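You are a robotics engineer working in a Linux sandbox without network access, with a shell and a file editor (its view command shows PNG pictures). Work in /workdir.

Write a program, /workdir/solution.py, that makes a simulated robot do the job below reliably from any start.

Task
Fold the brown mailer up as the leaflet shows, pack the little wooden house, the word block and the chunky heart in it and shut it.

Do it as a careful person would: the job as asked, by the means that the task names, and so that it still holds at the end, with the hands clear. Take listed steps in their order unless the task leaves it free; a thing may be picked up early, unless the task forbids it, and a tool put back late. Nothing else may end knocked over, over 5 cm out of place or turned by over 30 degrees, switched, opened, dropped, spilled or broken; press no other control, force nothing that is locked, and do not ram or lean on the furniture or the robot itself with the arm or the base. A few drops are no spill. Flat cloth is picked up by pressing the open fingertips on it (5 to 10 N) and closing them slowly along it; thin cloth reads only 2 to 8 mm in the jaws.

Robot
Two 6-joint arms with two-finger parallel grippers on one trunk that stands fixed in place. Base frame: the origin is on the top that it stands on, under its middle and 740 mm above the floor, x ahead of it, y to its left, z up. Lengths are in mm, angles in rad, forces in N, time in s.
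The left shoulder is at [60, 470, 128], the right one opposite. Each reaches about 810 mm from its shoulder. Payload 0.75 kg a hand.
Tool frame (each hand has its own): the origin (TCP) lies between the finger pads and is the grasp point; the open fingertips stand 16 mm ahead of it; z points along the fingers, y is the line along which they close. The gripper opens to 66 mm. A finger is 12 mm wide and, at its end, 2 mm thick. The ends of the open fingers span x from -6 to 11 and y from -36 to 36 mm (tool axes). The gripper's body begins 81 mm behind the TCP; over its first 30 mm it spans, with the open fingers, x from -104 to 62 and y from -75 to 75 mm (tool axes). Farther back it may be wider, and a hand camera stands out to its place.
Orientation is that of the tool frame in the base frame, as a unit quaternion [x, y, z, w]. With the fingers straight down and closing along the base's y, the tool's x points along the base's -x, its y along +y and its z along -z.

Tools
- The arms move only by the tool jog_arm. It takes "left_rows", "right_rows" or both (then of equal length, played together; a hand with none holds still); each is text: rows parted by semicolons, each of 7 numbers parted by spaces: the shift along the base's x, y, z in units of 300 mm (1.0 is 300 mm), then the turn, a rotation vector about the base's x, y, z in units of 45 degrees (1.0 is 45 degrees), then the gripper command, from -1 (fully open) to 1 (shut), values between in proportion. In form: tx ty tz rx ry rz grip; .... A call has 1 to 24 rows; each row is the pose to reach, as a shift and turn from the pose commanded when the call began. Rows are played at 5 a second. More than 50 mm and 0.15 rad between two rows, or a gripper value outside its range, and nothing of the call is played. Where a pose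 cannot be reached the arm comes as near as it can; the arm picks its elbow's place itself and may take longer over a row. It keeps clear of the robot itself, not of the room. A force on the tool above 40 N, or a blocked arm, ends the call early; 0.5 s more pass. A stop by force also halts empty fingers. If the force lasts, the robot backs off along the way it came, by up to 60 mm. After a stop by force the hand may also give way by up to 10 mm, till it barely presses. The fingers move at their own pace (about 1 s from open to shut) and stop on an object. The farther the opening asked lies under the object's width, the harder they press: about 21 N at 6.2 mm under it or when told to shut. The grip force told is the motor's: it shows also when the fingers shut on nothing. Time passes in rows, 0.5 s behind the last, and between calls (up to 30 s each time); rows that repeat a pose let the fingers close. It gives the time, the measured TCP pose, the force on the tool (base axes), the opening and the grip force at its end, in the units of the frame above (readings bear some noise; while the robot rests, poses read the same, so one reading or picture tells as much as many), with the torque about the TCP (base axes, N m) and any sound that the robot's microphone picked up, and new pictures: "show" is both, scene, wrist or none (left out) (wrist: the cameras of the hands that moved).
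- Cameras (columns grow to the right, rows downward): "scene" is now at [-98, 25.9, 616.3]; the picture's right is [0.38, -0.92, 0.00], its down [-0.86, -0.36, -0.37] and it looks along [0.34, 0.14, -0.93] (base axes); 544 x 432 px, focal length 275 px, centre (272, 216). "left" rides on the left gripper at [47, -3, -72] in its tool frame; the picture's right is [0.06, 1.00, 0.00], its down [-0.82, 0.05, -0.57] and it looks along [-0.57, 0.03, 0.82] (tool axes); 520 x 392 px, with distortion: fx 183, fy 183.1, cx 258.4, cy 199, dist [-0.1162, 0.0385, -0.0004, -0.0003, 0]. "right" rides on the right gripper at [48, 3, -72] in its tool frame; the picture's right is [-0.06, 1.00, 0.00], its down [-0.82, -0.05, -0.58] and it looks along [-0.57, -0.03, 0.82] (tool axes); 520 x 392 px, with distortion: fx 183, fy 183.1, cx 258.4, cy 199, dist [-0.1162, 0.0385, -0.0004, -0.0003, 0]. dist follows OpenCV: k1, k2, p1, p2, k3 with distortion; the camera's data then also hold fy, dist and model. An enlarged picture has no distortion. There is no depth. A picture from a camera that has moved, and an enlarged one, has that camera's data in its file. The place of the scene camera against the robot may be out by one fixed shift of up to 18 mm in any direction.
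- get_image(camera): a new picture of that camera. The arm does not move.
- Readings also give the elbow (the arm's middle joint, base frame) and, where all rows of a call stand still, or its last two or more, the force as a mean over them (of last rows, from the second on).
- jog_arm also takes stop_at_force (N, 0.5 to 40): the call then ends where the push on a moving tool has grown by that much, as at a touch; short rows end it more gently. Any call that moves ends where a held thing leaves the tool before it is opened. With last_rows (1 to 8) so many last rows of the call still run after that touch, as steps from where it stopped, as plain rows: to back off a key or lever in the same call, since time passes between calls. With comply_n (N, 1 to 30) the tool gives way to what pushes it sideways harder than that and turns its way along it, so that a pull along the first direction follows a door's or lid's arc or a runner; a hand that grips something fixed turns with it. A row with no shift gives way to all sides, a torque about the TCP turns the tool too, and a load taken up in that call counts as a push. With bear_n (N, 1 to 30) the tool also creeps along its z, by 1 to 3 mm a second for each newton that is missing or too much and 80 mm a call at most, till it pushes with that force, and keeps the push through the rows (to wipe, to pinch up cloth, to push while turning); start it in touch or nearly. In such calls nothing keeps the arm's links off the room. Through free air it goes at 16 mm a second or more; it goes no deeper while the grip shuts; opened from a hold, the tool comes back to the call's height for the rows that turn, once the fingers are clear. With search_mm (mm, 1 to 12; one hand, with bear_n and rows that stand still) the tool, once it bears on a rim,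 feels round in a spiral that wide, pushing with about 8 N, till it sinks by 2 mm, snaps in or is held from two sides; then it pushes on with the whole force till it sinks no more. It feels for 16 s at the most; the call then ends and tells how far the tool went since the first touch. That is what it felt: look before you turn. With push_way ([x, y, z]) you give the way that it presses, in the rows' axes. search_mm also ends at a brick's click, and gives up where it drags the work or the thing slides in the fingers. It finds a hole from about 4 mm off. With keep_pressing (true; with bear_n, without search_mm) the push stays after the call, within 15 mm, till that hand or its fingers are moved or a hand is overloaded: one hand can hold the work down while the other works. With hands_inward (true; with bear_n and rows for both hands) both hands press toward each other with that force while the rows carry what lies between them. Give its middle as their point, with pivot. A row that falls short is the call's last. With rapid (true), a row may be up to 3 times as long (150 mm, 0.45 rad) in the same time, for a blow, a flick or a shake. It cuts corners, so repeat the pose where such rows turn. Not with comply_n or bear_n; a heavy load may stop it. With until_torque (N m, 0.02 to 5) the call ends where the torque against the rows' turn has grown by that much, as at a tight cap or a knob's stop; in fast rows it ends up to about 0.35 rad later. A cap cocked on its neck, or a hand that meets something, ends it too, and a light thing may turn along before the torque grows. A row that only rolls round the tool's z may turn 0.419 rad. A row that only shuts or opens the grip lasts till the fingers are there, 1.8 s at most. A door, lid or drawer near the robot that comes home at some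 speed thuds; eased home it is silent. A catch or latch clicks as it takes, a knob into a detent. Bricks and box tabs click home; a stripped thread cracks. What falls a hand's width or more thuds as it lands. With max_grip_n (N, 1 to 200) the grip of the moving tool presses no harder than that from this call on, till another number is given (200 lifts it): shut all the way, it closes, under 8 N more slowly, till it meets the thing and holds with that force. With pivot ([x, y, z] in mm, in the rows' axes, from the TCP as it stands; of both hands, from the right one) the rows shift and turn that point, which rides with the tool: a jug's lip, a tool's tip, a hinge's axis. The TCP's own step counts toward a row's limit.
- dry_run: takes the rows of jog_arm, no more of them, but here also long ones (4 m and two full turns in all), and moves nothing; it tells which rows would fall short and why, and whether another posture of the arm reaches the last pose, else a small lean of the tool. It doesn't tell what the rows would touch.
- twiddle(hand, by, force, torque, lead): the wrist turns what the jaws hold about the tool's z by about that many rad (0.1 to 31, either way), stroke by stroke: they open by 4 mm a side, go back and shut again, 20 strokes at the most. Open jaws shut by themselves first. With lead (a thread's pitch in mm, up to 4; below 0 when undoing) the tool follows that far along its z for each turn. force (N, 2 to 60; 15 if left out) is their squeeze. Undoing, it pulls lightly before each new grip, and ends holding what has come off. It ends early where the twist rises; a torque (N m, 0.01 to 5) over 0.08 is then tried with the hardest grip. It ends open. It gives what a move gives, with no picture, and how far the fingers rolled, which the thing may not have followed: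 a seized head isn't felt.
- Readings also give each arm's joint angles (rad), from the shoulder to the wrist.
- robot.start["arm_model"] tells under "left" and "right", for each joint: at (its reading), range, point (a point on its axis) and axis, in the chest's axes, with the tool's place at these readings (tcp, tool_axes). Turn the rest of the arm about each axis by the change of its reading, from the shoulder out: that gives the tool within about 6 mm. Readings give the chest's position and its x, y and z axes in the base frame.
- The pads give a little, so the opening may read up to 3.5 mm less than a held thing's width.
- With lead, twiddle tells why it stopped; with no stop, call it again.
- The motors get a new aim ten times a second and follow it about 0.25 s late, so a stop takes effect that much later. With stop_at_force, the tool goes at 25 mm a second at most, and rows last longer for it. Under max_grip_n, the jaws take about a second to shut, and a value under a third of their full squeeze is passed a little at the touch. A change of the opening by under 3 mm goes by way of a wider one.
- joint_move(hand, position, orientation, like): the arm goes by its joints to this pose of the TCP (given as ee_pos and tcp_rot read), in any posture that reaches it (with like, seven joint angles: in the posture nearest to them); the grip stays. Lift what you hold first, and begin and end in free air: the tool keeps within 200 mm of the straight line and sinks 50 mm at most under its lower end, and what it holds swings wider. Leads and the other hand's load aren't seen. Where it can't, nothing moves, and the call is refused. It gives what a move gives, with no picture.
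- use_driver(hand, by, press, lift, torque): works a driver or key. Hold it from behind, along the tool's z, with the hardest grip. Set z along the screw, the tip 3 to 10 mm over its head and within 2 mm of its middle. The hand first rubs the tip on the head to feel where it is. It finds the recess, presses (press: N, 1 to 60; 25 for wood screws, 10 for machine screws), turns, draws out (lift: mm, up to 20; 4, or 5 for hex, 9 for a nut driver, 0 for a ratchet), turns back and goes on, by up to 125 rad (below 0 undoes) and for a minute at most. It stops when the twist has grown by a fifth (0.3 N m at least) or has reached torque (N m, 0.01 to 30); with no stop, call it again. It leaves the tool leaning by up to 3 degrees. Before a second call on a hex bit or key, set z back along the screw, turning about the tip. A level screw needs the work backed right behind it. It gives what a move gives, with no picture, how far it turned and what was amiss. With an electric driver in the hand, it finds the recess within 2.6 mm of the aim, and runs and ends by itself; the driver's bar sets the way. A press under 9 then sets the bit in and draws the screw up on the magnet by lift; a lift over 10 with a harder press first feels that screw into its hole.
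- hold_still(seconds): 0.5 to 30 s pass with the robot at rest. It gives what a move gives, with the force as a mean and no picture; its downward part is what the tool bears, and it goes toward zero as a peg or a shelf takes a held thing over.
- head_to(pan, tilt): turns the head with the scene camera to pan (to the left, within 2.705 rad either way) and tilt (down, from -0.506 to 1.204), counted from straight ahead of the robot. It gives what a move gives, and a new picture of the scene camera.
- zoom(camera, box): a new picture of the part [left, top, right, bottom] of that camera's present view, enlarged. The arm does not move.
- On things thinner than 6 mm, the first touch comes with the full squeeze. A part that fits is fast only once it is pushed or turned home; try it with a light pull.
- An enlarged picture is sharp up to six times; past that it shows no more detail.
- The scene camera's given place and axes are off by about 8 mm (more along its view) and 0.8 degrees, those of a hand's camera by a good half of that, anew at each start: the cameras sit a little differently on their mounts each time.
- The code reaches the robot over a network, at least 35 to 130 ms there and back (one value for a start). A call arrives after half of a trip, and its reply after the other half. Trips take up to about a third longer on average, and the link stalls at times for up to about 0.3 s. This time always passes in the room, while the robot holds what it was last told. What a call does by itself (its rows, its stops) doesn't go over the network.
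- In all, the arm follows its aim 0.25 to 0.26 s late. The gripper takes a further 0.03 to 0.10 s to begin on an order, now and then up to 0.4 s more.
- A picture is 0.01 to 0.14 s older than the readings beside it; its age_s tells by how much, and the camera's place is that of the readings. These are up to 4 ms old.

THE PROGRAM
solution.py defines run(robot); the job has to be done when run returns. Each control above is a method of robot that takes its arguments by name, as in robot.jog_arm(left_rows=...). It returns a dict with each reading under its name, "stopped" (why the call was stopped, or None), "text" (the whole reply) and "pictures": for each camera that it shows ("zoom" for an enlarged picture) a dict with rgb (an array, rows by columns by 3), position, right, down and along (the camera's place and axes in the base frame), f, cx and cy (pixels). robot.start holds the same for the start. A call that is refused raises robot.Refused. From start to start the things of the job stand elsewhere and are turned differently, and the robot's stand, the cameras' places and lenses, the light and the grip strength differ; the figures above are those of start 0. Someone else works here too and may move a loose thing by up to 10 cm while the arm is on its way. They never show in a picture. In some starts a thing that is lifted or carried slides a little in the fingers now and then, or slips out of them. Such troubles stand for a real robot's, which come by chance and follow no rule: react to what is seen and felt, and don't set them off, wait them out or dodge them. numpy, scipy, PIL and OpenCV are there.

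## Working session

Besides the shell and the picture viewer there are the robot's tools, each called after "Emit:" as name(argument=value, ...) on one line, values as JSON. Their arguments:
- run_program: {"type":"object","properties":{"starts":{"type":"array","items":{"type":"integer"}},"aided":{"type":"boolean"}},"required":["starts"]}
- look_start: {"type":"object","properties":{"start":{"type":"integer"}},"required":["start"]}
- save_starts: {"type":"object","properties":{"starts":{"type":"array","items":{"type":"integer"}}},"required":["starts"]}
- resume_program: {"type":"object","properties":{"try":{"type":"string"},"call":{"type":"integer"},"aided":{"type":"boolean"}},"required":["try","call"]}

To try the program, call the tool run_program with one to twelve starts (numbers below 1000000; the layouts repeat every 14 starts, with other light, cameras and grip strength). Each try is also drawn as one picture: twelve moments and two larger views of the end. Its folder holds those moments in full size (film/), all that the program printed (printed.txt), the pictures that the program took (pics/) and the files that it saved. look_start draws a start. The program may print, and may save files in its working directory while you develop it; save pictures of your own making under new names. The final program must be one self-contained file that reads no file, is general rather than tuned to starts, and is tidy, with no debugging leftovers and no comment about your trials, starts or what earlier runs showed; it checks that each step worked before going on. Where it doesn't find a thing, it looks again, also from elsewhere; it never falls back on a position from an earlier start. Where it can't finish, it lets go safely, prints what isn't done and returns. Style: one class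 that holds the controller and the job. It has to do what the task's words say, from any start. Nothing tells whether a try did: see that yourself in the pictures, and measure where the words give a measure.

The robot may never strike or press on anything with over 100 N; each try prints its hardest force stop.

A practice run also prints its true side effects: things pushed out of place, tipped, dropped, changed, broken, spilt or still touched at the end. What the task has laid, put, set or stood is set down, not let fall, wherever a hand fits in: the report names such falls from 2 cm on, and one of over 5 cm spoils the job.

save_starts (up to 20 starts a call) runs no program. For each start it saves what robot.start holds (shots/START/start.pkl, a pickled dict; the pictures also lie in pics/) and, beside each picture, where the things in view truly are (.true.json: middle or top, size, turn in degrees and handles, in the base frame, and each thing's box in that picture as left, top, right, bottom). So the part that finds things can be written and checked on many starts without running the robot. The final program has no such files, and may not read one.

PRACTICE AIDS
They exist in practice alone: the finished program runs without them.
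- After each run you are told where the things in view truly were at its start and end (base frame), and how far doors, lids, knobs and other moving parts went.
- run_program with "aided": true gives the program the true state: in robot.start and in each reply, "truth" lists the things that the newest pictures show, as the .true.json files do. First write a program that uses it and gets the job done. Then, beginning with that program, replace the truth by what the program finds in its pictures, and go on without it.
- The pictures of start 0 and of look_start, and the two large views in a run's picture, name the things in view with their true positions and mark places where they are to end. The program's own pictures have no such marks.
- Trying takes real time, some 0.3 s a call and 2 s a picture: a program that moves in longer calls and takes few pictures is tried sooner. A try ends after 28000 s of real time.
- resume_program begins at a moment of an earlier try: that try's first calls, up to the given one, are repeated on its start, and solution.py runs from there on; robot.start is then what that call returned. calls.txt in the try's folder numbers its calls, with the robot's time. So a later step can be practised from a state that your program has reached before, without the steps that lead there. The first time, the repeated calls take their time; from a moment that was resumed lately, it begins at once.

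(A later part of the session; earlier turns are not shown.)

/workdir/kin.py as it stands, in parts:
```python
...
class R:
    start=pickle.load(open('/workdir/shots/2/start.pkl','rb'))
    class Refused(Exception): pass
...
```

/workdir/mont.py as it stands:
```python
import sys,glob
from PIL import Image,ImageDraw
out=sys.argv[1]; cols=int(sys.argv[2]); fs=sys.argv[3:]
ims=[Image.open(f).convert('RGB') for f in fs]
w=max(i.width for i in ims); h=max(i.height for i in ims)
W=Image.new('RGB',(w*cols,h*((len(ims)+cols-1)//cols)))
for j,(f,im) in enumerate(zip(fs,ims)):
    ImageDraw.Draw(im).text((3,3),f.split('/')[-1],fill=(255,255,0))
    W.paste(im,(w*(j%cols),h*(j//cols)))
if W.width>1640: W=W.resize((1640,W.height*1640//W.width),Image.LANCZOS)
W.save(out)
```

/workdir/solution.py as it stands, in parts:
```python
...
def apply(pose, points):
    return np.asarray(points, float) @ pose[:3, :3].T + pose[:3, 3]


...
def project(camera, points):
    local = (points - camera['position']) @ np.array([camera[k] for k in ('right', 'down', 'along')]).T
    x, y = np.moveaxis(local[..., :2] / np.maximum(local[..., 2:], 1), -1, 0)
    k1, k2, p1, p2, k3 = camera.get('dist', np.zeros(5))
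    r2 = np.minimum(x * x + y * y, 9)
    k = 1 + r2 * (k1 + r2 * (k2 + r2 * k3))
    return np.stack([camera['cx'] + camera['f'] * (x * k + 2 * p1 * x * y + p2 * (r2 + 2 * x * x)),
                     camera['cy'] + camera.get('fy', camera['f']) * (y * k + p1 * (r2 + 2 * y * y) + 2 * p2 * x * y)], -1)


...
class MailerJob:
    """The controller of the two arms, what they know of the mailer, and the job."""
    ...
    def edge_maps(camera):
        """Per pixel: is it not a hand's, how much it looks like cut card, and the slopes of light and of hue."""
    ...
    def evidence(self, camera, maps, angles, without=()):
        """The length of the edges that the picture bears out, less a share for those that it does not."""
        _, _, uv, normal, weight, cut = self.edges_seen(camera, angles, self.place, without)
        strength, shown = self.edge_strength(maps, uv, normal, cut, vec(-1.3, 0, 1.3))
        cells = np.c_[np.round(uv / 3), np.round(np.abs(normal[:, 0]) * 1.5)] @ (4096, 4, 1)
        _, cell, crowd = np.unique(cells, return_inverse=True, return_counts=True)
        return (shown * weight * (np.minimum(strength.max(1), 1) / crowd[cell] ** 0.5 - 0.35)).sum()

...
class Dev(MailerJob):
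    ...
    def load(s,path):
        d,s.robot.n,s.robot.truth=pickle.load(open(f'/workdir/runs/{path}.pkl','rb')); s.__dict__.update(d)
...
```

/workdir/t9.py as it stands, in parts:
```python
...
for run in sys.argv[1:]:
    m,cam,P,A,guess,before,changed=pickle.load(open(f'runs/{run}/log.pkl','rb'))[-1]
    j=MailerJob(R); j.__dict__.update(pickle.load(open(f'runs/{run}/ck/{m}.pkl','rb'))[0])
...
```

```bash
cd /workdir && grep -n -A60 "^crease_tuck" runs/070_start80/log.txt | cut -c1-220 | head -90; (LID=1 timeout 500 python3 trk.py 070_start80 | cut -c1-200)
```

```text
89:crease_tuck left #563 t=1228 real=1840
90-   #577 dwell: moved [0.5 0.6] -0.5 tuck=110
91-  #591 SEEN 0.83 4s [214.  15.] -88 lid=0 tuck=27 | ERR [1. 1.] 0 
92:crease_tuck left #591 t=1288 real=1943
93-   #604 dwell: moved [ 1.3 15.4] -9.7 tilt3 BW=84 i+=89 lid=-7 t+=91 tuck=129
94-  #616 SEEN 0.86 3s [231.  15.] -98 BW=85 lid=1 tuck=78 | ERR [0. 1.] -0 
95-move_mailer left #616 t=1340 real=2018
96-  #627 SEEN 0.88 1s [213.  17.] -90 FW=89 | ERR [0. 1.] 0 
97-fold_wing left #627 t=1365 real=2039
98-   #649 dwell: moved [ 1.2 -0.4] -0.5 tilt2 i+=89 lid=-4 tuck=78 w-=155
99-  #666 SEEN 0.89 2s [213.  16.] -91 BW=89 w-=91 | ERR [0. 1.] 0 
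100-fold_wing right #666 t=1430 real=2127
101-   #691 dwell: moved [-0.4  0.4] -0.2 tilt2 lid=-3 tuck=78 w+=150
102-  #708 SEEN 0.86 2s [215.  19.] -90 BW=92 w+=89 | ERR [1. 1.] 0 
103-tuck_in left #708 t=1496 real=2227
104-  #745 SEEN 0.81 3s [215.  19.] -89 lid=37 tuck=72 | ERR [1. 1.] 0 
105:crease_tuck right #745 t=1549 real=2306
106-   #760 dwell: moved [2.8 9.9] 6.2 BW=83 i-=93 lid=-11 t-=86 tuck=90 w+=94
107-  #774 SEEN 0.78 7s [227.  16.] -82 lid=-2 tuck=34 w+=84 | ERR [0. 0.] -0 
108:crease_tuck left #774 t=1613 real=2393
109-   tight left 0.4/3
110-   #788 dwell: moved [ 1.4 -0. ] -0.1 BW=84 i+=89 lid=5 tuck=125
111-  #802 SEEN 0.77 7s [227.  16.] -82 lid=-2 tuck=33 | ERR [0. 1.] 0 
112:crease_tuck right #802 t=1679 real=2497
113-   #816 dwell: moved [0.6 0.7] 0.6 BW=84 lid=10 tuck=115
114-  #830 SEEN 0.79 7s [228.  16.] -82 lid=-4 tuck=35 w+=86 | ERR [0. 1.] 0 
115-end #830 t=1741 real=2594
80 591 lid=0/None tuck=27/None w=1,1 0.83 3s [1. 1.] 0  | 
80 616 lid=1/None tuck=78/None w=-0,1 0.86 3s [0. 1.] 0  | 
80 745 lid=37/None tuck=72/None w=89,91 0.81 3s [1. 1.] 0  | 
80 774 lid=-2/None tuck=34/None w=84,92 0.78 7s [0. 0.] 0  | 
80 802 lid=-2/None tuck=33/None w=83,92 0.77 7s [0. 1.] 0  | 
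80 830 lid=-4/None tuck=35/None w=86,92 0.79 7s [0. 1.] 0  | 
```

```bash
cd /workdir && cat > t_.py <<'E'
import pickle,sys
from solution import *
class R:
    start=pickle.load(open('/workdir/shots/2/start.pkl','rb'))
run=sys.argv[1]; ns=[int(a) for a in sys.argv[2:]]
out=[]
for n,cam,P,A,guess,before,changed in pickle.load(open(f'runs/{run}/log.pkl','rb')):
    if n not in ns: continue
    d=pickle.load(open(f'runs/{run}/ck/{n}.pkl','rb'))[0]
    j=MailerJob(R); j.place=d['place']; j.angles=dict(d['angles']); j.latched=d['latched']
    maps=j.edge_maps(cam)
    print(n,'lid',round(j.angles['lid']),[(t,round(j.evidence(cam,maps,{'tuck':t}))) for t in range(0,110,5)])
    print('eye in mailer frame',apply(np.linalg.inv(j.place),cam['position']))
    im=cam['rgb'].copy()
    out.append(im[...,::-1])
cv2.imwrite('v/a.png',np.vstack([np.hstack(out[i:i+2]) for i in range(0,len(out),2)]))
E
python3 t_.py 070_start80 591 616 745 774
```

```text
591 lid 0 [(0, 160), (5, 162), (10, 166), (15, 181), (20, 169), (25, 193), (30, 178), (35, 172), (40, 170), (45, 172), (50, 173), (55, 174), (60, 176), (65, 221), (70, 187), (75, 180), (80, 180), (85, 180), (90, 180), (95, 181), (100, 180), (105, 179)]
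eye in mailer frame [  -4.8 -303.1  618. ]
616 lid 1 [(0, 162), (5, 161), (10, 164), (15, 161), (20, 161), (25, 163), (30, 170), (35, 183), (40, 184), (45, 170), (50, 169), (55, 168), (60, 170), (65, 172), (70, 173), (75, 193), (80, 219), (85, 180), (90, 179), (95, 178), (100, 177), (105, 177)]
eye in mailer frame [  51.6 -315.8  618. ]
745 lid 37 [(0, 83), (5, 85), (10, 86), (15, 89), (20, 91), (25, 94), (30, 96), (35, 98), (40, 101), (45, 104), (50, 105), (55, 111), (60, 141), (65, 142), (70, 143), (75, 144), (80, 145), (85, 145), (90, 144), (95, 137), (100, 109), (105, 105)]
eye in mailer frame [   5.7 -303.6  618. ]
774 lid -2 [(0, 143), (5, 143), (10, 144), (15, 144), (20, 146), (25, 166), (30, 163), (35, 185), (40, 151), (45, 150), (50, 150), (55, 150), (60, 153), (65, 154), (70, 157), (75, 158), (80, 160), (85, 175), (90, 194), (95, 171), (100, 168), (105, 168)]
eye in mailer frame [ -37.  -313.1  618. ]
```

View /workdir/v/a.png

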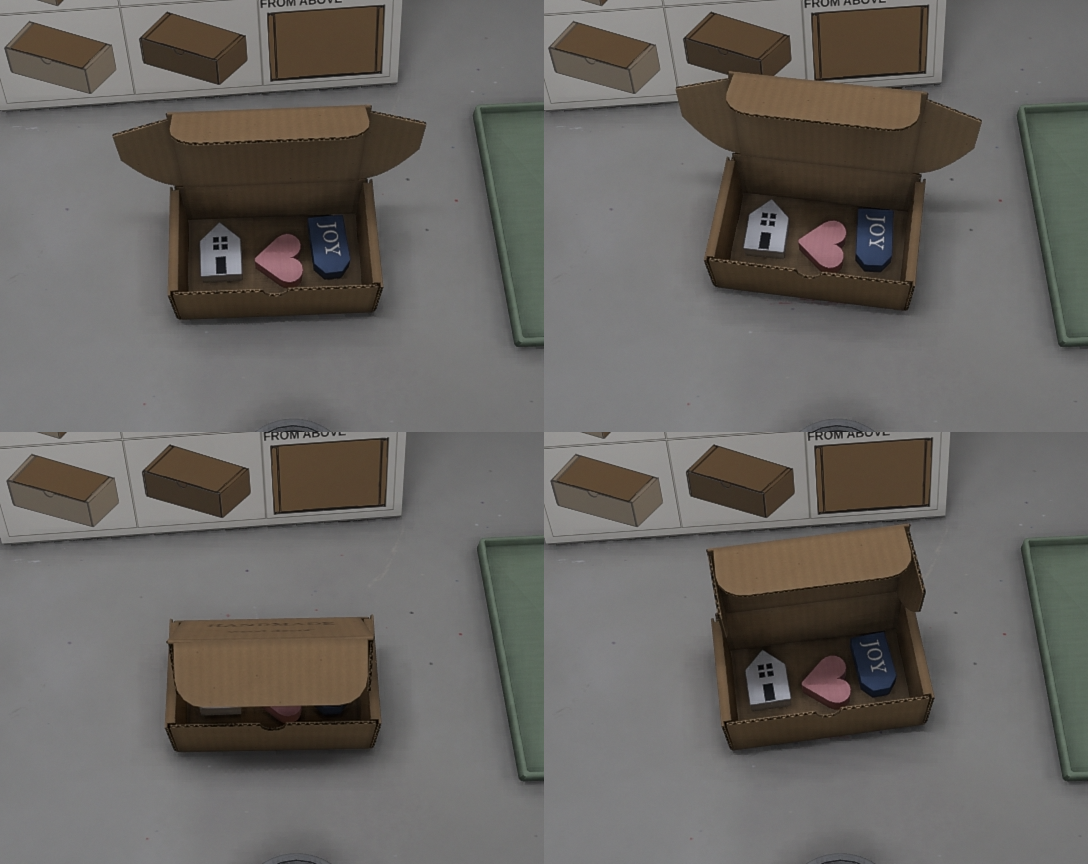

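```bash
cd /workdir && head -30 runs/070_start57/log.txt | cut -c1-200; grep -n "locate" runs/070_start57/log.txt | cut -c1-160; ls runs/070_start57 runs/070_start57/film; cat runs/070_start57/printed.txt | cut -c1-300 | head -20
```

```text
adjust 14 0.42
gauge [-1.5  0.1  0. ] 0.1
   arranged bend_front: 4 rehearsals 0s drag_blank right (array([ 300., -112.]), 86)
drag_blank right #50 t=80 real=118
  #60 SEEN 0.94 2s [ 290. -111.] 86  | ERR [-0.  0.] 0 
   arranged bend_front: 4 rehearsals 7s drag_blank right (array([ 300., -111.]), 86)
drag_blank right #60 t=100 real=164
  #70 SEEN 0.94 2s [ 295. -111.] 86  | ERR [-0.  0.] -0 
bend_front right #70 t=122 real=191
   #85 dwell: moved [1.1 4.3] -2.0 FW=143 e+f=-19 e-f=-19
  #93 SEEN 0.93 4s [ 291. -109.] 84 FW=79 e+f=-7 e-f=-8 w-=7 | ERR [0. 0.] -0 w-=7
move_mailer right #93 t=175 real=281
  #106 SEEN 0.91 4s [214. -23.] -91 FW=84 w-=-0 | ERR [ 1. -0.] -0 
raise_back right #106 t=207 real=327
   #132 dwell: moved [-5.7 -3.9] -0.4 BW=100 FW=85 e+b=10
  #142 SEEN 0.90 8s [211. -16.] -91 BW=53 e+b=9 e-b=3 w+=3 | ERR [1. 0.] -0 
bend_back right #142 t=296 real=455
   #159 dwell: moved [-0.8 -1.4] -0.8 BW=147 FW=85 e+b=-25 e-b=-26
  #170 SEEN 0.94 5s [210. -12.] -92 BW=87 e+b=-10 e-b=-11 | ERR [0. 0.] 0 
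fold_back_ear left #170 t=368 real=547
   #191 dwell: moved [ 2.8 -1.5] -0.6 BW=88 FW=84 e-b=144
  #205 SEEN 0.93 5s [208. -15.] -92 e-b=85 | ERR [1. 0.] -0 
fold_back_ear right #205 t=458 real=692
   #223 dwell: moved [-2.3 -1.9] 0.0 BW=87 FW=84 e+b=144 e-b=85
  #238 SEEN 0.92 4s [207. -13.] -92 e+b=86 | ERR [ 1. -0.] -0 
fold_front_ear left #238 t=542 real=837
   #251 dwell: moved [-2.2 -0.6] 0.2 BW=86 FW=88 e-b=85 e-f=144
  #261 SEEN 0.93 6s [207. -11.] -92 e-f=86 | ERR [ 1. -0.] 0 
fold_front_ear right #261 t=599 real=940
   #276 dwell: moved [1.  0.9] 0.1 BW=85 FW=87 e+f=144 e-b=85 e-f=86
57:   locate house 110 0.86 [219. 294.  21.] -12 err [-2. -2.  0.] tilt0
58:   locate house 110 0.78 [220. 294.  21.] -12 err [-1. -2.  0.] tilt0
60:   locate house 16 0.57 [219. 145.  84.] -92 err [-1. -2. -0.] tilt0
62:   locate house 80 0.86 [-44.  11.  19.] -94 err [-1. -1.  0.] tilt0
64:   locate block 110 0.84 [298. 286.  21.] 170 err [-2. -1.  0.] tilt0
65:   locate block 110 0.88 [298. 286.  21.] 170 err [-1. -1.  0.] tilt0
67:   locate block 16 0.86 [222. 149.  83.] 86 err [-1. -1. -2.] tilt1
69:   locate house 80 0.86 [-46.  11.  19.] -92 err [-1.  0.  0.] tilt0
70:   locate block 80 0.78 [44. 12. 19.] 86 err [-0.  0.  0.] tilt0
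72:   locate heart 110 0.91 [139. 303.  21.] 2 err [-0. -1.  0.] tilt0
73:   locate heart 110 0.89 [140. 302.  21.] 2 err [ 0. -2.  0.] tilt0
75:   locate heart 16 0.87 [207. 141.  84.] -92 err [-2. -3. -2.] tilt1
77:   locate house 80 0.87 [-52.  12.  19.] -94 err [-1. -0.  0.] tilt0
78:   locate block 80 0.78 [51. 13. 19.] 88 err [-1.  0.  0.] tilt0
79:   locate heart 80 0.91 [ 2. -0. 19.] -92 err [ 0. -0.  0.] tilt0
runs/070_start57:
calls.txt
ck
film
film.png
log.pkl
log.txt
pics
printed.txt
replies.txt
solution.py

runs/070_start57/film:
00_0s.png
01_37s.png
02_94s.png
03_139s.png
04_230s.png
05_324s.png
06_500s.png
07_695s.png
08_868s.png
09_1015s.png
10_1254s.png
11_1423s.png
The mailer is folded, packed and shut.
```

```bash
cd /workdir && cat src/p5.py && cat src/p1.py
```

```text
    # Packing

    def searches(self):
        """Pictures in which to search for the things, each with a point to search round and how far."""
        middle = self.at(0, 0, CARD + THING_HEIGHT)
        for point, reach in ((middle, 80), (self.tray_middle, 150), (middle, 200), (vec(150, 0, 18), 450)):
            yield self.scene_shot(point, reach + 25), point, reach
        for hand in self.hands_from_tray():
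            for point in (middle, vec(120, HANDS[hand] * 230, 18), vec(280, HANDS[hand] * 230, 18)):
                yield self.overview(hand, point), point, 200

    def find_things(self):
        """The poses of the things' tops."""
        best = {name: (0, None) for name in THINGS}
        for count, (shot, point, reach) in enumerate(self.searches()):
            for name, found in best.items():
                if found[0] < 0.75:
                    best[name] = max(found, self.locate(shot, name, point, reach), key=lambda choice: choice[0])
            missing = [name for name, (score, _) in best.items() if score < (LIKENESS if count else 0.75)]
            if not missing:
                return {name: pose for name, (_, pose) in best.items()}
        raise Failed(f'the {missing[0]} was not found')

    def footprint(self, name, pose):
        """A thing's outline in the mailer's frame."""
        return apply(np.linalg.inv(self.place) @ pose, np.insert(THINGS[name]['outline'], 2, 0, 1))[:, :2]

    @staticmethod
    def free_slot(name, others):
        """The place near a thing's own in which it has most room, and how much that is."""
        outline = THINGS[name]['outline']
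        x, y = outline.max(0)
        slots = np.array(list(itertools.product(np.arange(x - 67, 67.1 - x), np.arange(y - 35, 42.1 - y))))
        points = np.array(list(itertools.product(np.linspace(-x, x, 7), np.linspace(-y, y, 7)))) + slots[:, None]
        room = np.min([np.full(len(slots), 9), *(outside(convex(other), points).min(1) for other in others)], 0)
        best = np.argmin(np.linalg.norm(slots - THINGS[name]['slot'], axis=1) - 3 * room)
        return slots[best], room[best]

    def packing_paths(self, hand, name, pose, slot):
        """Ways for the hand to go above a thing, on to it and with it to its slot. Also the thing's pose in the hand."""
        side, pitch = self.side_of(hand), math.radians(np.interp(slot[1], (-13, 13), (13, 25.5)))
        grip = tool(vec(0, 0, -9), vec(0, math.sin(pitch), -math.cos(pitch)), vec(1, 0, 0))
        roll = math.radians(np.interp(abs(slot[0]) + THINGS[name]['outline'][:, 0].max(), (54, 66), (0, 12)))
        x, y, _ = apply(np.linalg.inv(self.place), pose[:3, 3])
        height = 50 if side * x > 150 else 85
        inside = [self.place @ rigid((side * 150, slot[1], z)) for z in (height, 85)]
        inside += [self.place @ rigid((*slot, z), (0, -np.sign(slot[0]) * roll, 0)) for z in (85, CARD + THING_HEIGHT)]
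        paths = []
        for spot, half in itertools.product(((max(abs(x), 250), y), (300, -40), (220, -90)), (0, np.pi)):
            start, spot = pose @ turn(UP, half), self.at(side * spot[0], spot[1], height)
            change = (heading(self.place) - heading(start) + np.pi) % (2 * np.pi) - np.pi
            for way in [change] + [change - math.copysign(2 * np.pi, change)] * (abs(change) > 2.2):
                carry = [shifted(start, UP * (height - start[2, 3]))]
                carry += [rigid(spot, UP * (heading(start) + way * t)) for t in np.linspace(0, 1, 5)]
                for above in (start @ tool(UP * 65, -UP, vec(1, 0, 0)), start @ grip @ rigid((0, 0, -80))):
                    paths.append([above] + [place @ grip for place in (start, *carry, *inside)])
        return paths, np.linalg.inv(grip)

    def pack(self, name, pose, slot):
        """Takes a thing from where it lies and sets it down in the mailer."""
        hand = min(HANDS, key=lambda h: np.linalg.norm(pose[:3, 3] - self.model[h]['point'][0]))
        size = 2 * THINGS[name]['outline'][:, 0].max()
        for _ in range(4):
            paths, held = self.packing_paths(hand, name, pose, slot)
            path = self.easiest(hand, *paths, either_finger=False)
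            if hand in self.busy and np.abs(self.posture(hand, path)[1] - self.wanted[hand]).max() < 0.8:
                self.move(hand, path[0])
            else:
                if hand in self.busy:
                    self.leave(hand)
                self.arrive(hand, path, size + 14)
            before, (score, pose) = pose, self.locate(self.hand_shot(hand), name, pose[:3, 3], 110)
            if score < LIKENESS - 0.07:
                raise Failed(f'the {name} is gone from where it lay')
            if np.linalg.norm(pose[:3, 3] - before[:3, 3]) < 8 and abs(between(before, pose)[5]) < 0.3:
                break
        path[1:3] = [pose @ np.linalg.inv(before) @ step for step in path[1:3]]
        self.move(hand, path[1] @ rigid((0, 0, -22)))
        self.settle(hand)
        score, seen = self.locate(self.hand_shot(hand), name, pose[:3, 3], 110)
        if score > LIKENESS and np.linalg.norm(seen[:3, 3] - pose[:3, 3]) > 9:
            raise Failed(f'the {name} has been moved')
        self.move(hand, path[1], step=6)
        self.pinch[hand] = (size + 10, 65)
        self.grip(hand, 0)
        self.check_grip(hand, name)
        try:
            self.set_down(hand, name, path[2:], held)
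        except Failed:
            if self.width(hand) > size - 7:
                passed = np.argmin([distance(self.pose(hand), step) for step in path[2:-1]])
                self.move(hand, path[2 + passed:0:-1], free=False)
            raise
        self.squeeze(hand, size + 5, size - 3)
        del self.pinch[hand]
        self.leave_mailer(hand)

    def leave_mailer(self, hand):
        """Lifts a hand out of the mailer and away from the lid, and parks it."""
        self.trail[hand] = []
        above = shifted(self.goal(hand), UP * (78 - self.goal(hand)[2, 3]))
        self.move(hand, [above, shifted(above, self.way(0, -25, 15))], step=8, free=False)
        self.leave(hand)

    def check_grip(self, hand, name):
        if not -7 < self.width(hand) - 2 * THINGS[name]['outline'][:, 0].max() < 5:
            raise Failed(f'the {name} does not sit between the fingers')

    def set_down(self, hand, name, path, held):
        """Carries a thing to the mailer's side, sees how it sits in the fingers and where the mailer is, and lowers it in."""
        self.move(hand, path[:-2])
        self.check_grip(hand, name)
        place = self.place
        self.look()
        if self.apart(place, self.place) > 30:
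            raise Failed('the mailer has been moved')
        shot = self.hand_shot(hand)
        expected = self.pose(hand) @ held
        score, seen = self.locate(shot, name, expected[:3, 3], 16, held=True)
        slid = self.way(0, 1, 0) * (self.way(0, 1, 0) @ (seen - expected)[:3, 3]) * (score > LIKENESS - 0.15)
        *_, side, above, down = (shifted(self.place @ np.linalg.inv(place) @ pose, -slid) for pose in path)
        self.move(hand, [side, above])
        self.settle(hand)
        self.check_grip(hand, name)
        self.move(hand, shifted(down, UP * 18), step=8)
        self.settle(hand)
        self.move(hand, shifted(down, -UP * 1.5), step=3, free=False, push=-UP * 2)

    def push_aside(self, name, pose):
        """Pushes a thing that lies in the mailer towards its side wall with the shut fingertips."""
        side, outline = np.sign(THINGS[name]['slot'][0]), self.footprint(name, pose)
        hand = max(HANDS, key=lambda h: -self.side_of(h) * side)
        inner, y = (side * outline[:, 0]).min(), outline[:, 1].mean()
        points = [(inner - 14, 80), (inner - 14, CARD + 7), (inner + 64 - (side * outline[:, 0]).max(), CARD + 7)]
        paths = [[tool(self.at(side * x, y, z), self.way(0, lean, -1), self.way(1, 0, 0)) for x, z in points] for lean in (0.3, 0.45, 0.15)]
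        path = self.easiest(hand, *paths)
        self.arrive(hand, path, 0)
        self.move(hand, path[1], step=10)
        self.settle(hand)
        self.move(hand, [path[2], path[1]], step=3)
        self.leave_mailer(hand)

    def packing_steps(self, poses):
        """What is left of the packing. Things in the mailer have to leave room for the rest, and for the lid's flaps."""
        outlines = {name: self.footprint(name, pose) for name, pose in poses.items() if self.ground(pose[:3, 3]) == CARD}
        for name in THINGS:
            others = {other: outline for other, outline in outlines.items() if other != name}
            slot, room = self.free_slot(name, others.values())
            if name in outlines:
                if (np.abs(outlines[name][:, 0]).max() > 75 or outlines[name][:, 1].min() < -42) and self.tries['pack', name] < 4:
                    yield self.pack, name, poses[name], slot
                continue
            for other in sorted(others, key=lambda other: np.abs(others[other][:, 0]).max()):
                if room < 1.5 and abs(THINGS[other]['slot'][0]) > 20 and self.tries['push_aside', other] < 2:
                    yield self.push_aside, other, poses[other]
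            yield self.pack, name, poses[name], slot

    def pack_things(self):
        """Packs until every thing is seen to lie well in the mailer."""
        self.look()
        while (task := next(self.packing_steps(self.find_things()), None)):
            key = task[0].__name__, task[1]
            if self.tries[key] == 6:
                raise Failed(f'the {task[1]} could not be packed')
            self.tries[key] += 1
            self.attempt(*task)
            self.look()
class MailerJob:
    """The controller of the two arms, what they know of the mailer, and the job."""

    def __init__(self, robot):
        self.robot = robot
        self.reply = robot.start
        self.model = {h: self.read_model(robot.start['arm_model'][h]) for h in HANDS}
        self.offset = {h: np.zeros(6) for h in HANDS}
        self.mount = {h: np.zeros(6) for h in (*HANDS, 'scene')}
        self.bias = {h: np.zeros(6) for h in HANDS}
        self.slack = {h: np.zeros(6) for h in HANDS}
        self.aim = {h: self.joints(h) for h in HANDS}
        self.wanted = dict(self.aim)
        self.opening = {h: JAW for h in HANDS}
        self.view = robot.start['pictures']['scene']
        self.place = np.eye(4)
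        self.angles = {name: 0.0 for name in PANELS}
        self.tray = self.tray_middle = self.void = self.leaflet = self.locking = None
        self.seated, self.latched = set(), set()
        self.busy = []
        self.trail = {h: [] for h in HANDS}
        self.pinch = {}
        self.creased = False
        self.hardest = 0
        self.mishaps = []
        self.highest = collections.Counter()
        self.tries = collections.Counter()

    # Kinematics

    def read_model(self, model):
        chest = vec(*self.reply['chest position'])
        end = tool(chest + model['tcp'], model['tool_axes'][2], vec(*model['tool_axes'][1]))
        return {'at': np.array(model['at'])[JOINTS], 'range': np.array(model['range'])[JOINTS],
                'point': np.array(model['point'])[JOINTS] + chest, 'axis': unit(np.array(model['axis'])[JOINTS]),
                'end': end @ rigid((0, 0, FINGER_END))}

    def forward(self, hand, q):
        """The hand's pose, the Jacobian and the joints' places."""
        model, pose, axes, points = self.model[hand], np.eye(4), [], []
        for axis, point, angle in zip(model['axis'], model['point'], q - model['at']):
            axes.append(pose[:3, :3] @ axis)
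            points.append(apply(pose, point))
            pose = pose @ turn(axis, angle, point)
        pose, axes, points = pose @ model['end'], np.array(axes), np.array(points)
        return pose, np.vstack([np.cross(axes, pose[:3, 3] - points).T, axes.T]), points

    def inverse(self, hand, pose, q):
        weight = vec(1, 1, 1, 200, 200, 200)
        for _ in range(60):
            now, jacobian, _ = self.forward(hand, q)
            error, jacobian = between(now, pose) * weight, jacobian * weight[:, None]
            if np.linalg.norm(error) < 0.05:
                break
            step = np.linalg.solve(jacobian.T @ jacobian + 25 * np.eye(6), jacobian.T @ error)
            q = q + step * min(1, 0.3 / np.abs(step).max())
        return q

    def posture(self, hand, poses):
        """How awkward a path is at best (over 1: not to be tried), and the joint angles that it begins with."""
        wrist = apply(poses[0], (0, 0, -216)) - self.model[hand]['point'][1]
        q = self.inverse(hand, poses[0], vec(-math.atan2(wrist[1], wrist[0]), 0, 1.6, 0, 1, 0))
        flipped = self.inverse(hand, poses[0], q * vec(1, 1, 1, 1, -1, 1) + vec(0, 0, 0, np.pi, 0, np.pi))
        starts = (np.array([q, flipped]) + np.pi) % (2 * np.pi) - np.pi
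        return min(((self.strain(hand, poses, q), q) for q in starts), key=lambda choice: choice[0])

    def strain(self, hand, poses, q):
        """Grows near the joints' ends, with a straight wrist or elbow, near the mast or the upper arm, and with the elbow far out."""
        limits, bend, worst = self.model[hand]['range'], np.sign(q[4]), 0
        for pose in poses:
            q = self.inverse(hand, pose, q)
            now, _, points = self.forward(hand, q)
            body = apply(pose, HAND_RIM)
            mast = np.linalg.norm(body[:, :2] - np.outer(body[:, 2], MAST_LEAN), axis=1)
            own = cdist(body, np.linspace(points[1], points[2], 6)).min()
            margins = (np.minimum(q - limits[:, 0], limits[:, 1] - q).min() / 0.1, bend * q[4] / 0.15, q[2] / 0.35,
                       (mast.min() - MAST_RADIUS) / 20, (own - 60) / 30)
            worst = max(worst, 1 / max(min(margins), 1e-3), np.abs(between(now, pose)[:3]).max(),
                        (abs(points[2, 1]) - 490) / 30)
        return worst + (abs(q[3]) + abs(q[5])) / 50

    # Readings

    def read_pose(self, hand):
        x, y, z, w = self.reply[hand + '_tcp_rot']
        size = math.hypot(x, y, z)
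        rotvec = vec(x, y, z) / max(size, 1e-9) * 2 * math.atan2(size, w)
        return rigid(self.reply[hand + '_ee_pos'], rotvec) @ rigid((0, 0, FINGER_END))

    def joints(self, hand):
        return self.inverse(hand, self.read_pose(hand), np.array(self.reply[hand + '_joint angles'])[JOINTS])

    def pose(self, hand):
        """Where the hand truly is."""
        return self.forward(hand, self.joints(hand) + self.offset[hand])[0]

    def goal(self, hand):
        """Where the hand was last sent."""
        return self.forward(hand, self.wanted[hand] + self.offset[hand])[0]

    def force(self, hand):
        return vec(*self.reply[hand + '_ft_force'])

    def width(self, hand):
        return self.reply[hand + '_width']

    # Motion

    def move(self, hand, path, step=20, free=True, push=None, openings=None):
        """Leads a hand through a pose or a list of them, and its fingers through the openings.

        The joints' play is taken up in advance. A push is a force that the hand is to exert.
        """
        path = path if isinstance(path, list) else [path]
        poses, widths = [self.goal(hand)], [self.opening[hand]]
        for target, width in zip(path, widths * len(path) if openings is None else openings):
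            change = between(poses[-1], target)
            count = max(1, math.ceil(max(np.linalg.norm(change[:3]) / step, np.linalg.norm(change[3:]) / 0.1)))
            poses += steps_between(poses[-1], target, count)
            widths += list(np.linspace(widths[-1], width, count + 1)[1:])
            trail = self.trail[hand]
            passed = next((i for i, (pose, _) in enumerate(trail) if distance(pose, target) < 5), len(trail))
            trail[passed:] = [(target, width)]
        self.follow({hand: np.column_stack([self.lead(hand, poses[1:], free, push), widths[1:]])})
        if free:
            self.bias[hand] += 0.6 * (self.wanted[hand] - self.joints(hand))

    def command(self, hand, aim=None, opening=None):
        """A joint command and an opening, by default the present ones."""
        return np.r_[self.aim[hand] if aim is None else aim, self.opening[hand] if opening is None else opening]

    def rows_needed(self, hand, start, end):
        change = (end - start)[:6]
        largest = np.abs(change).max()
        rates = np.array([self.forward(hand, q[:6])[1] @ change for q in np.linspace(start, end, 2 + int(largest / 0.3))])
        speed, spin = np.linalg.norm(rates.reshape(-1, 2, 3), axis=2).max(0)
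        return 1 + int(max(speed / 42, spin / 0.135, largest / 0.14))

    def follow(self, commands, restarts=6):
        """Plays lists of commands together, in rows that are short enough.

        Card that gives way between the fingers ends a call early. The hands then go on from where they are.
        """
        rows = [{hand: self.command(hand) for hand in commands}]
        for ends in zip(*commands.values()):
            starts, ends = rows[-1], dict(zip(commands, ends))
            count = max(self.rows_needed(hand, starts[hand], ends[hand]) for hand in commands)
            rows += [{hand: starts[hand] + (ends[hand] - starts[hand]) * (i + 1) / count for hand in commands} for i in range(count)]
        for first in range(1, len(rows), 24):
            self.play({hand: [row[hand] for row in rows[first:first + 24]] for hand in commands})
            early = re.search(r'row (\d+).*left the tool', self.reply['stopped'] or '')
            if early and restarts:
                held = {hand: self.command(hand) for hand in self.busy}
                rest = [{**held, **row} for row in rows[first + int(early[1]) - 1:]]
                self.aim = {hand: self.joints(hand) for hand in HANDS}
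                return self.follow({hand: [row[hand] for row in rest] for hand in rest[0]}, restarts - 1)
            self.check_stop(commands)

    def lead(self, hand, poses, free, push):
        """The joint commands that bring the hand to these poses."""
        aims, before = [], self.joints(hand) if free else self.wanted[hand]
        for pose in poses:
            q = self.inverse(hand, pose, self.wanted[hand] + self.offset[hand]) - self.offset[hand]
            aims.append(self.allow_for(hand, q, q - before, push(pose) if callable(push) else push))
            before = q
        return aims

    def allow_for(self, hand, q, change, push=None):
        """The command under which the joints come to rest at q, for all their sag and play."""
        pose, jacobian, points = self.forward(hand, q)
        weights = ((points[1] + points[2]) / 2, (points[2] + points[4]) / 2, apply(pose, (0, 0, -130)))
        load = np.array([sum(np.cross(UP, weight - points[i]) @ jacobian[3:, i] for weight in weights[i // 2:])
                         for i in range(6)])
        self.slack[hand] = np.clip(self.slack[hand] + change / 0.005, -1, 1)
        self.wanted[hand] = q
        aim = q + self.bias[hand] - JOINT_SAG_BY_LOAD * load + (JOINT_PLAY + JOINT_PLAY_BY_LOAD * abs(load)) * self.slack[hand]
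        return aim if push is None else aim + jacobian[:3].T @ push / JOINT_STIFFNESS

    def play(self, aims, **options):
        """Plays one call. Each row holds a joint command and an opening."""
        rows, scale = {}, np.repeat([300, np.pi / 4], 3)
        for hand, path in aims.items():
            start, *ends = (self.forward(hand, q[:6])[0] @ rigid((0, 0, -FINGER_END)) for q in [self.aim[hand], *path])
            values = [(*between(start, end) / scale, 1 - 2 * q[6] / JAW) for end, q in zip(ends, path)]
            rows[hand + '_rows'] = ';'.join(' '.join(f'{value:.5f}' for value in row) for row in values)
        try:
            self.reply = self.robot.jog_arm(**rows, **options)
        except self.robot.Refused as refusal:
            self.wanted.update({hand: self.joints(hand) for hand in aims})
            raise Failed('a move was refused') from refusal
        for hand, path in aims.items():
            self.aim[hand], self.opening[hand] = path[-1][:6], path[-1][6]
        self.listen()

    def listen(self):
        """The tabs of a side wall click as they go home."""
        if self.locking and 'click' in self.reply['text']:
            self.latched.add(self.locking)

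    def check_stop(self, hands):
        """After a stop the robot's command is the measured pose again, and the step is over."""
        if self.reply['stopped'] or any(words in self.reply['text'] for words in ('out of reach', 'stopped in')):
            for hand in HANDS if self.reply['stopped'] else hands:
                self.aim[hand] = self.wanted[hand] = self.joints(hand)
                self.slack[hand] = np.zeros(6)
            raise Failed(self.reply['stopped'] or 'a pose was out of reach')

    def settle(self, hand, within=1.5):
        """Corrects a free hand until it is where it was sent."""
        for _ in range(3):
            if np.linalg.norm(between(self.pose(hand), self.goal(hand))[:3]) > within:
                self.move(hand, self.goal(hand))

    def swing_to(self, hand, q):
        """Takes a hand through free air by its joints. The wrist passes its straight pose at the parking place only."""
        q, before = q - self.offset[hand], self.wanted[hand]
        self.bias[hand] = np.zeros(6)
        if q[4] * before[4] < 0:
            relay = self.relay(hand, q if q[4] < 0 else before)
            first, second = (np.r_[relay[:4], math.copysign(relay[4], end[4]), relay[5]] for end in (before, q))
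            self.follow({hand: [self.command(hand, first)]})
            self.wanted[hand] = first
            self.send(hand, second)
            before = second
        self.follow({hand: [self.command(hand, self.allow_for(hand, q, q - before))]})

    def relay(self, hand, q):
        """The joint angles at the parking place from which a hand can swing to q."""
        parking = self.parking(hand)
        return parking if q[4] > 0 else np.r_[parking[:3], q[3], -0.35, q[5]]

    def send(self, hand, aim):
        """Gives a joint command outright, where rows only tell the change."""
        target = self.forward(hand, aim)[0] @ rigid((0, 0, -FINGER_END))
        rotvec = between(np.eye(4), target)[3:]
        angle = np.linalg.norm(rotvec)
        try:
            self.reply = self.robot.joint_move(
                hand=hand, position=target[:3, 3].tolist(), like=np.insert(aim, 2, 0).tolist(),
                orientation=[*(rotvec / angle * math.sin(angle / 2)).tolist(), math.cos(angle / 2)])
        except self.robot.Refused as refusal:
            self.wanted[hand] = self.joints(hand)
            raise Failed(f'the {hand} arm could not swing round') from refusal
        self.aim[hand] = aim
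        self.check_stop([hand])

    def grip(self, hand, opening):
        """Moves the fingers alone. Whatever ends that call early does no harm."""
        with contextlib.suppress(Failed):
            self.follow({hand: [self.command(hand, opening=opening)] * 2})

    def limit_grip(self, hand, opening, force):
        """Moves the fingers alone. From now on they press no harder than this."""
        self.play({hand: [self.command(hand, opening=opening)] * 3}, max_grip_n=force)
        with contextlib.suppress(Failed):
            self.check_stop([hand])

    def parking(self, hand):
        side = HANDS[hand]
        return self.posture(hand, [tool(vec(270, side * 370, 200), vec(0, 0, -1), vec(0.45 * side, 1, 0))])[1]

    def park(self, hand):
        self.swing_to(hand, self.parking(hand))
        self.send(hand, self.aim[hand])
        self.busy = [other for other in self.busy if other != hand]
```

```bash
cd /workdir && ls runs/070_start57/pics | grep png | sed -n 1,60p | tr '\n' ' '; python3 mont.py v/a.png 2 runs/070_start57/film/02_94s.png runs/070_start57/film/03_139s.png runs/070_start57/film/04_230s.png runs/070_start57/film/05_324s.png; cat src/p3.py | sed -n 1,260p
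```

```text
000_left.png 000_right.png 000_scene.png 005_scene.png 006_zoom.png 009_left.png 013_left.png 017_left.png 021_left.png 025_left.png 031_right.png 035_right.png 038_right.png 042_right.png 046_right.png 050_right.png 053_right.png 057_right.png 060_scene.png 073_zoom.png 086_zoom.png 105_zoom.png 114_zoom.png 130_zoom.png 161_zoom.png 172_zoom.png 192_zoom.png 204_zoom.png 228_zoom.png 243_zoom.png 263_zoom.png 279_zoom.png 293_zoom.png 304_zoom.png 320_zoom.png 331_zoom.png 350_zoom.png 362_zoom.png 402_zoom.png 412_zoom.png 415_zoom.png 421_zoom.png 440_zoom.png 450_zoom.png 488_zoom.png 489_zoom.png 490_zoom.png 491_zoom.png 495_left.png 498_left.png 504_zoom.png 506_left.png 516_zoom.png 517_zoom.png 518_zoom.png 522_left.png 525_left.png 530_zoom.png 532_left.png 544_zoom.png 
    # Moves that the folds are made of

    def side_of(self, hand):
        """The side of the mailer that faces this hand's arm."""
        return HANDS[hand] if self.place[1, 0] > 0 else -HANDS[hand]

    def hands_from_tray(self):
        """The hand on the tray's side, and the other one."""
        return sorted(HANDS, key=lambda hand: -HANDS[hand] * self.tray_middle[1])

    @staticmethod
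    def other(hand):
        return next(h for h in HANDS if h != hand)

    def gaps(self, hand, poses, angles=None, beside=None, opening=None):
        """For each pose, the least gap between the hand's body and all that it might strike.

        The other hand is where it was sent, or on the path given as beside. With an opening, the fingers count too.
        """
        boxes = list(HAND_BOXES)
        for near, far, wide, thick in ((0, 25, 8, 6), (25, 50, 15, 14), (50, 97, 24, 28)) if opening is not None else ():
            boxes += [((-wide, wide), sorted((way * opening / 2, way * (opening / 2 + thick))), (-far, -near)) for way in SIDES]
        middles, halves = np.mean(boxes, 2), np.diff(boxes)[..., 0] / 2
        corners = (middles[:, None] + halves[:, None] * list(itertools.product(SIDES, repeat=3))).reshape(-1, 3)
        body = np.concatenate([apply(pose, corners) for pose in poses])
        gaps = [body[:, 2], self.leaflet_gap(body), np.maximum(outside(self.tray, body), body[:, 2] - TRAY_TOP)]
        for name, frame in self.frames(angles).items():
            local = apply(np.linalg.inv(frame), body)
            gaps.append(np.hypot(np.maximum(outside(PANELS[name]['figure'], local), 0), local[:, 2] - CARD / 2) - CARD / 2)
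        gaps = np.min(gaps, 0).reshape(len(poses), -1).min(1)
        others = [apply(pose, HAND_RIM) for pose in beside or [self.goal(self.other(hand))]]
        points = np.vstack([self.folded(CARD_PANEL, CARD_POINT, angles), *others])
        for i, pose in enumerate(poses):
            local = apply(np.linalg.inv(pose), points)
            beyond = np.abs(local[np.abs(local - (-20, 0, -110)).max(1) < 160, None] - middles) - halves
            signed = np.linalg.norm(np.maximum(beyond, 0), axis=2) + np.minimum(beyond.max(2), 0)
            gaps[i] = min(gaps[i], signed.min(initial=50) - CARD / 2)
        return gaps

    def clearance(self, hand, path, angles=None, beside=None):
        """The least gap along a path. A list of angles tells the mailer's shape at each pose."""
        if isinstance(angles, list):
            return min(self.clearance(hand, [pose], shape, beside) for pose, shape in zip(path, angles))
        return self.gaps(hand, path[:1] + in_steps(path, 12), angles, beside).min()

    def easiest(self, hand, *paths, angles=None, beside=None, either_finger=True, until=None):
        """The first of the paths that is easy and clear enough, with either finger in the lead.

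        A hand that takes the mailer along has to clear it only until then, for so many poses.
        """
        options = [[pose @ turn(UP, half) for pose in path] for path in paths for half in (0, np.pi)[:1 + either_finger]]
        costs = []
        for option in options:
            gap = self.clearance(hand, option[:until], angles, beside)
            cost = max(1 - gap / 25, 1 - gap / 8 if gap < 0 else 0)
            costs.append(max(cost, self.posture(hand, option)[0]) if cost < min(costs, default=2) else cost)
            if len(costs) % 2 == 0 and min(costs) < 0.6:
                break
        best = int(np.argmin(costs))
        self.demand(costs[best], f'the {hand} hand cannot reach its work')
        return options[best]

    def demand(self, cost, trouble):
        """Notes how hard a move is, and refuses one that is too hard."""
        self.hardest = max(self.hardest, cost)
        if cost > 1.8:
            raise Failed(trouble)

    def route(self, hand, near):
        """Between joint angles at the work and the parking place: those at which to turn from straight to swinging."""
        side, start = self.side_of(hand), self.forward(hand, near)[0]
        shifts = [UP * max(10, 130 - start[2, 3]), UP * 20 - start[:3, 2] * 110, *(self.way(side * x, y, z) for x, y, z in (
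            (40, -40, 100), (110, 0, 90), (130, -50, 60), (130, 60, 70), (190, 0, 60), (60, -70, 130), (0, 0, 190)))]
        choices = []
        for shift in shifts:
            straight = [shifted(start, shift * t) for t in np.linspace(0, 1, 9)]
            q = near
            for pose in straight:
                q = self.inverse(hand, pose, q)
            poses = straight + [self.forward(hand, joints)[0] for joints in np.linspace(q, self.relay(hand, q), 24)]
            leeway = [max(0, 30 - 0.5 * np.linalg.norm(pose[:3, 3] - start[:3, 3])) for pose in poses]
            gap = (self.gaps(hand, poses, opening=self.opening[hand]) + leeway).min()
            choices.append((max(self.strain(hand, straight, near) ** 2, 1 - gap / 40), q))
            if choices[-1][0] < 0.5:
                break
        return min(choices, key=lambda choice: choice[0])[1]

    def arrive(self, hand, path, opening):
        """Brings a hand from free air to the start of a path."""
        self.opening[hand] = opening
        self.busy.append(hand)
        try:
            self.swing_to(hand, self.route(hand, self.posture(hand, path)[1]))
            self.move(hand, path[0])
            self.settle(hand)
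        finally:
            self.trail[hand] = []
        self.trail[hand].append((path[0], opening))

    def leave(self, hand):
        """Takes a hand from its work and parks it."""
        q = self.route(hand, self.wanted[hand] + self.offset[hand])
        self.trail[hand] = []
        self.move(hand, self.forward(hand, q)[0], free=False)
        self.park(hand)

    def retrace(self, hand):
        """Takes a hand back the way that it came, and parks it."""
        trail, self.trail[hand] = self.trail[hand], []
        if trail:
            reached = np.argmin([distance(pose, self.goal(hand)) for pose, _ in trail])
            poses, openings = zip(*trail[max(reached - 1, 0)::-1])
            self.move(hand, list(poses), step=12, free=False, openings=openings)
        self.leave(hand)

    def press(self, hand, force, gap, sideways=0):
        """Lowers a hand across a small gap and has it bear on what is beneath."""
        self.move(hand, shifted(self.goal(hand), -UP * (gap + 2)), step=3, free=False, push=-UP * 2)
        self.bear({hand: sideways - UP * force})

    def bear(self, pushes):
        """Makes hands that are in touch push with these forces."""
        aims = {}
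        for hand, push in pushes.items():
            q = self.joints(hand)
            self.slack[hand] = np.clip(self.forward(hand, q)[1][:3].T @ push / JOINT_STIFFNESS / 0.004, -1, 1)
            aims[hand] = np.linspace(self.command(hand), self.command(hand, self.allow_for(hand, q, 0, push)), 4)[1:]
        self.follow(aims)

    def bear_along(self, hand, poses, push):
        """Leads a hand through poses while it keeps up a push, which holds the joints' play as it is."""
        aims = []
        for pose in poses:
            q = self.inverse(hand, pose, self.wanted[hand] + self.offset[hand]) - self.offset[hand]
            aims.append(self.command(hand, self.allow_for(hand, q, 0, push)))
        self.follow({hand: aims})

    def dwell(self, seconds=8):
        """Gives a crease the time to take its set."""
        self.reply = self.robot.hold_still(seconds=seconds)
        self.listen()

    def lean(self, side, yaw, pitch):
        """A way for the fingers to point: from one side of the mailer, or round from its back by yaw, and down."""
        yaw, pitch = np.radians([yaw, pitch])
        return self.way(-side * math.cos(yaw) * math.cos(pitch), -math.sin(yaw) * math.cos(pitch), -math.sin(pitch))

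    def leaning(self, point, side, yaw, pitch, roll):
        """The pose of a hand that leans so. Its fingers close along a level line, turned by roll."""
        way = self.lean(side, yaw, pitch)
        return tool(point, way, np.cross(UP, way)) @ turn(UP, side * math.radians(roll))

    def hold_down(self, hand, x, y, yaws=(5,), pitches=(58, 66, 75), force=13, **clear_of):
        """Presses the card on the table with the shut fingertips."""
        ways = [self.lean(self.side_of(hand), yaw, pitch) for yaw in yaws for pitch in pitches]
        paths = [[tool(self.at(x, y, z), way, closing) for z in (CARD + 8, 0)] for way in ways for closing in (UP, np.cross(UP, way))]
        self.arrive(hand, self.easiest(hand, *paths, **clear_of), 0)
        self.press(hand, force, 8)

    @staticmethod
    def lower_finger(points, pointing, openings):
        """The poses that lead the lower finger's end through these points."""
        upward = unit(UP - pointing * pointing[2])
        return [tool(point + upward * opening / 2, pointing, upward)
                for point, opening in zip(points, np.broadcast_to(openings, len(points)))]

    def overbend(self, hand, name, angle):
        """Pushes on until the finger has truly got to where it was sent, and keeps the wall there."""
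        inward, target = self.frames({name: angle})[name][:3, 2], self.goal(hand)
        for _ in range(6):
            short = between(self.pose(hand), target)[:3] @ inward
            if short < 1 or np.linalg.norm(self.force(hand)) > 28:
                break
            self.move(hand, shifted(self.goal(hand), inward * min(short, 7)), step=2, free=False)
        self.dwell()

    def overbend_angle(self, name, usual):
        """How far a wall is to be pushed: farther, if the usual angle has left it short of upright."""
        return usual + (3 if 70 < self.highest[name] < 85 else 0)

    def front_ways(self, hand):
        """Ways for the fingers to point at the front wall from outside."""
        return [self.lean(self.side_of(hand), yaw, pitch) for yaw in (-90, -65, -45) for pitch in (50, 58, 66)]

    def overhang(self, place, *alongs):
        """How far the flat front wall stands out over the table's edge, at the least, at these points along it."""
        return -outside(self.void, apply(place, [(x, -109.7, 0) for x in alongs])).max()

    def edge_places(self):
        """The place nearby, if there is one, at which the front wall stands out over the table's edge and has room to rise."""
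        normals, offsets = self.void
        outward = -vec(*normals[np.argmax(normals @ self.place[:2, 3] - offsets)], 0)
        shift = 32 - self.overhang(self.place, -33, 33)
        place = shifted(self.place, outward * shift)
        if shift < 220 and outward @ self.way(0, -1, 0) > 0.7 and min(self.mast_gap(place, a) for a in (20, 90, 147)) > 15:
            yield place

    def crease_front(self, hand, force=22):
        """Straddles the flat front wall. One fingertip presses the floor, the other bears on the cut edge and lifts it by friction."""
        self.demand(0 if self.overhang(self.place, 0) < -10 else 2, 'the front wall does not lie on the table')
        paths = []
        for along in self.side_of(hand) * vec(35, -35):
            grasp = tool(self.at(along, JAW / 2 - 113.2, 2), -UP, self.way(0, 1, 0))
            poses = [turn(self.way(-1, 0, 0), tilt, self.at(along, -52, 2)) @ grasp for tilt in np.radians(range(-2, 27, 2))]
            paths.append([shifted(poses[0], UP * 8), *poses])
        path = self.easiest(hand, *paths)
        self.arrive(hand, path, JAW)
        self.settle(hand, 1)
        self.press(hand, force, 8)
        try:
            self.limit_grip(hand, 0, 12)
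            self.dwell(1)
            shift = self.goal(hand)[:3, 3] - path[1][:3, 3]
            for part in (path[2:10], path[10:13], path[13:]):
                self.bear_along(hand, [shifted(pose, shift) for pose in part], -UP * force)
                self.dwell(4)
                if self.width(hand) < 50:
                    break
                self.creased = True
            self.move(hand, shifted(self.goal(hand), UP * 14), free=False)
        finally:
            self.limit_grip(hand, JAW, 200)
        self.move(hand, shifted(self.goal(hand), UP * 20), free=False)
        self.leave(hand)

    def bend_front(self, hand):
        """Gets a finger under the front wall, which is creased or overhangs, pushes it right over and lets it come back."""
        side, helper, angle = self.side_of(hand), self.other(hand), self.overbend_angle(FRONT_WALL, 147)
        now = self.angles[FRONT_WALL]
        entry = [(now, 67, 7), (now, 50, 5)]
        if now < 60 and self.overhang(self.place, side * 17, side * 33) > 23:
            entry = [(-5, 67, 7), (-5, 50, 5)]
        elif now < 60:
            self.demand(0 if self.creased or now > 12 else 2, 'no finger gets under the front wall')
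            entry = [(0, 67, -1), (0, 52, -1)]
        self.creased = False
        places = [*entry, *((a, 46, 0) for a in np.linspace(now if now > 60 else 40, angle, 8)),
                  *((a, 44, 0) for a in (130, 110, 90, 78)), (78, 50, 20)]
        points = [self.on_panel(FRONT_WALL, a, reach, side * 25, off) for a, reach, off in places]
        openings = [50] * 3 + [36] + [20] * 11
        path = self.easiest(hand, *(self.lower_finger(points, way, openings) for way in self.front_ways(hand)))
        self.hold_down(helper, 0, 26, yaws=(5, 20), beside=path)
        self.arrive(hand, path, openings[0])
        self.move(hand, path[1:10], step=7, free=False, openings=openings[1:10])
        self.overbend(hand, FRONT_WALL, angle)
        self.move(hand, path[10:], step=12, free=False)
        self.leave(hand)
        self.leave(helper)
        self.angles[FRONT_WALL] = 88

    def pinch_poses(self, side, x, lean, angle=93):
        """The hand above the front wall, with the wall between its fingers, and with the wall set to an angle."""
        lean, now = math.radians(lean), self.angles[FRONT_WALL]
        pointing = vec(-side * math.sin(lean), math.cos(lean), 0)
        return [self.frames({FRONT_WALL: a})[FRONT_WALL] @ tool(vec(x, -52.5 - reach, CARD / 2), pointing, UP)
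                for a, reach in ((now, 70), (now, 28), (angle, 28))]

    def take_hold(self, hand, path):
        self.arrive(hand, path, 40)
```

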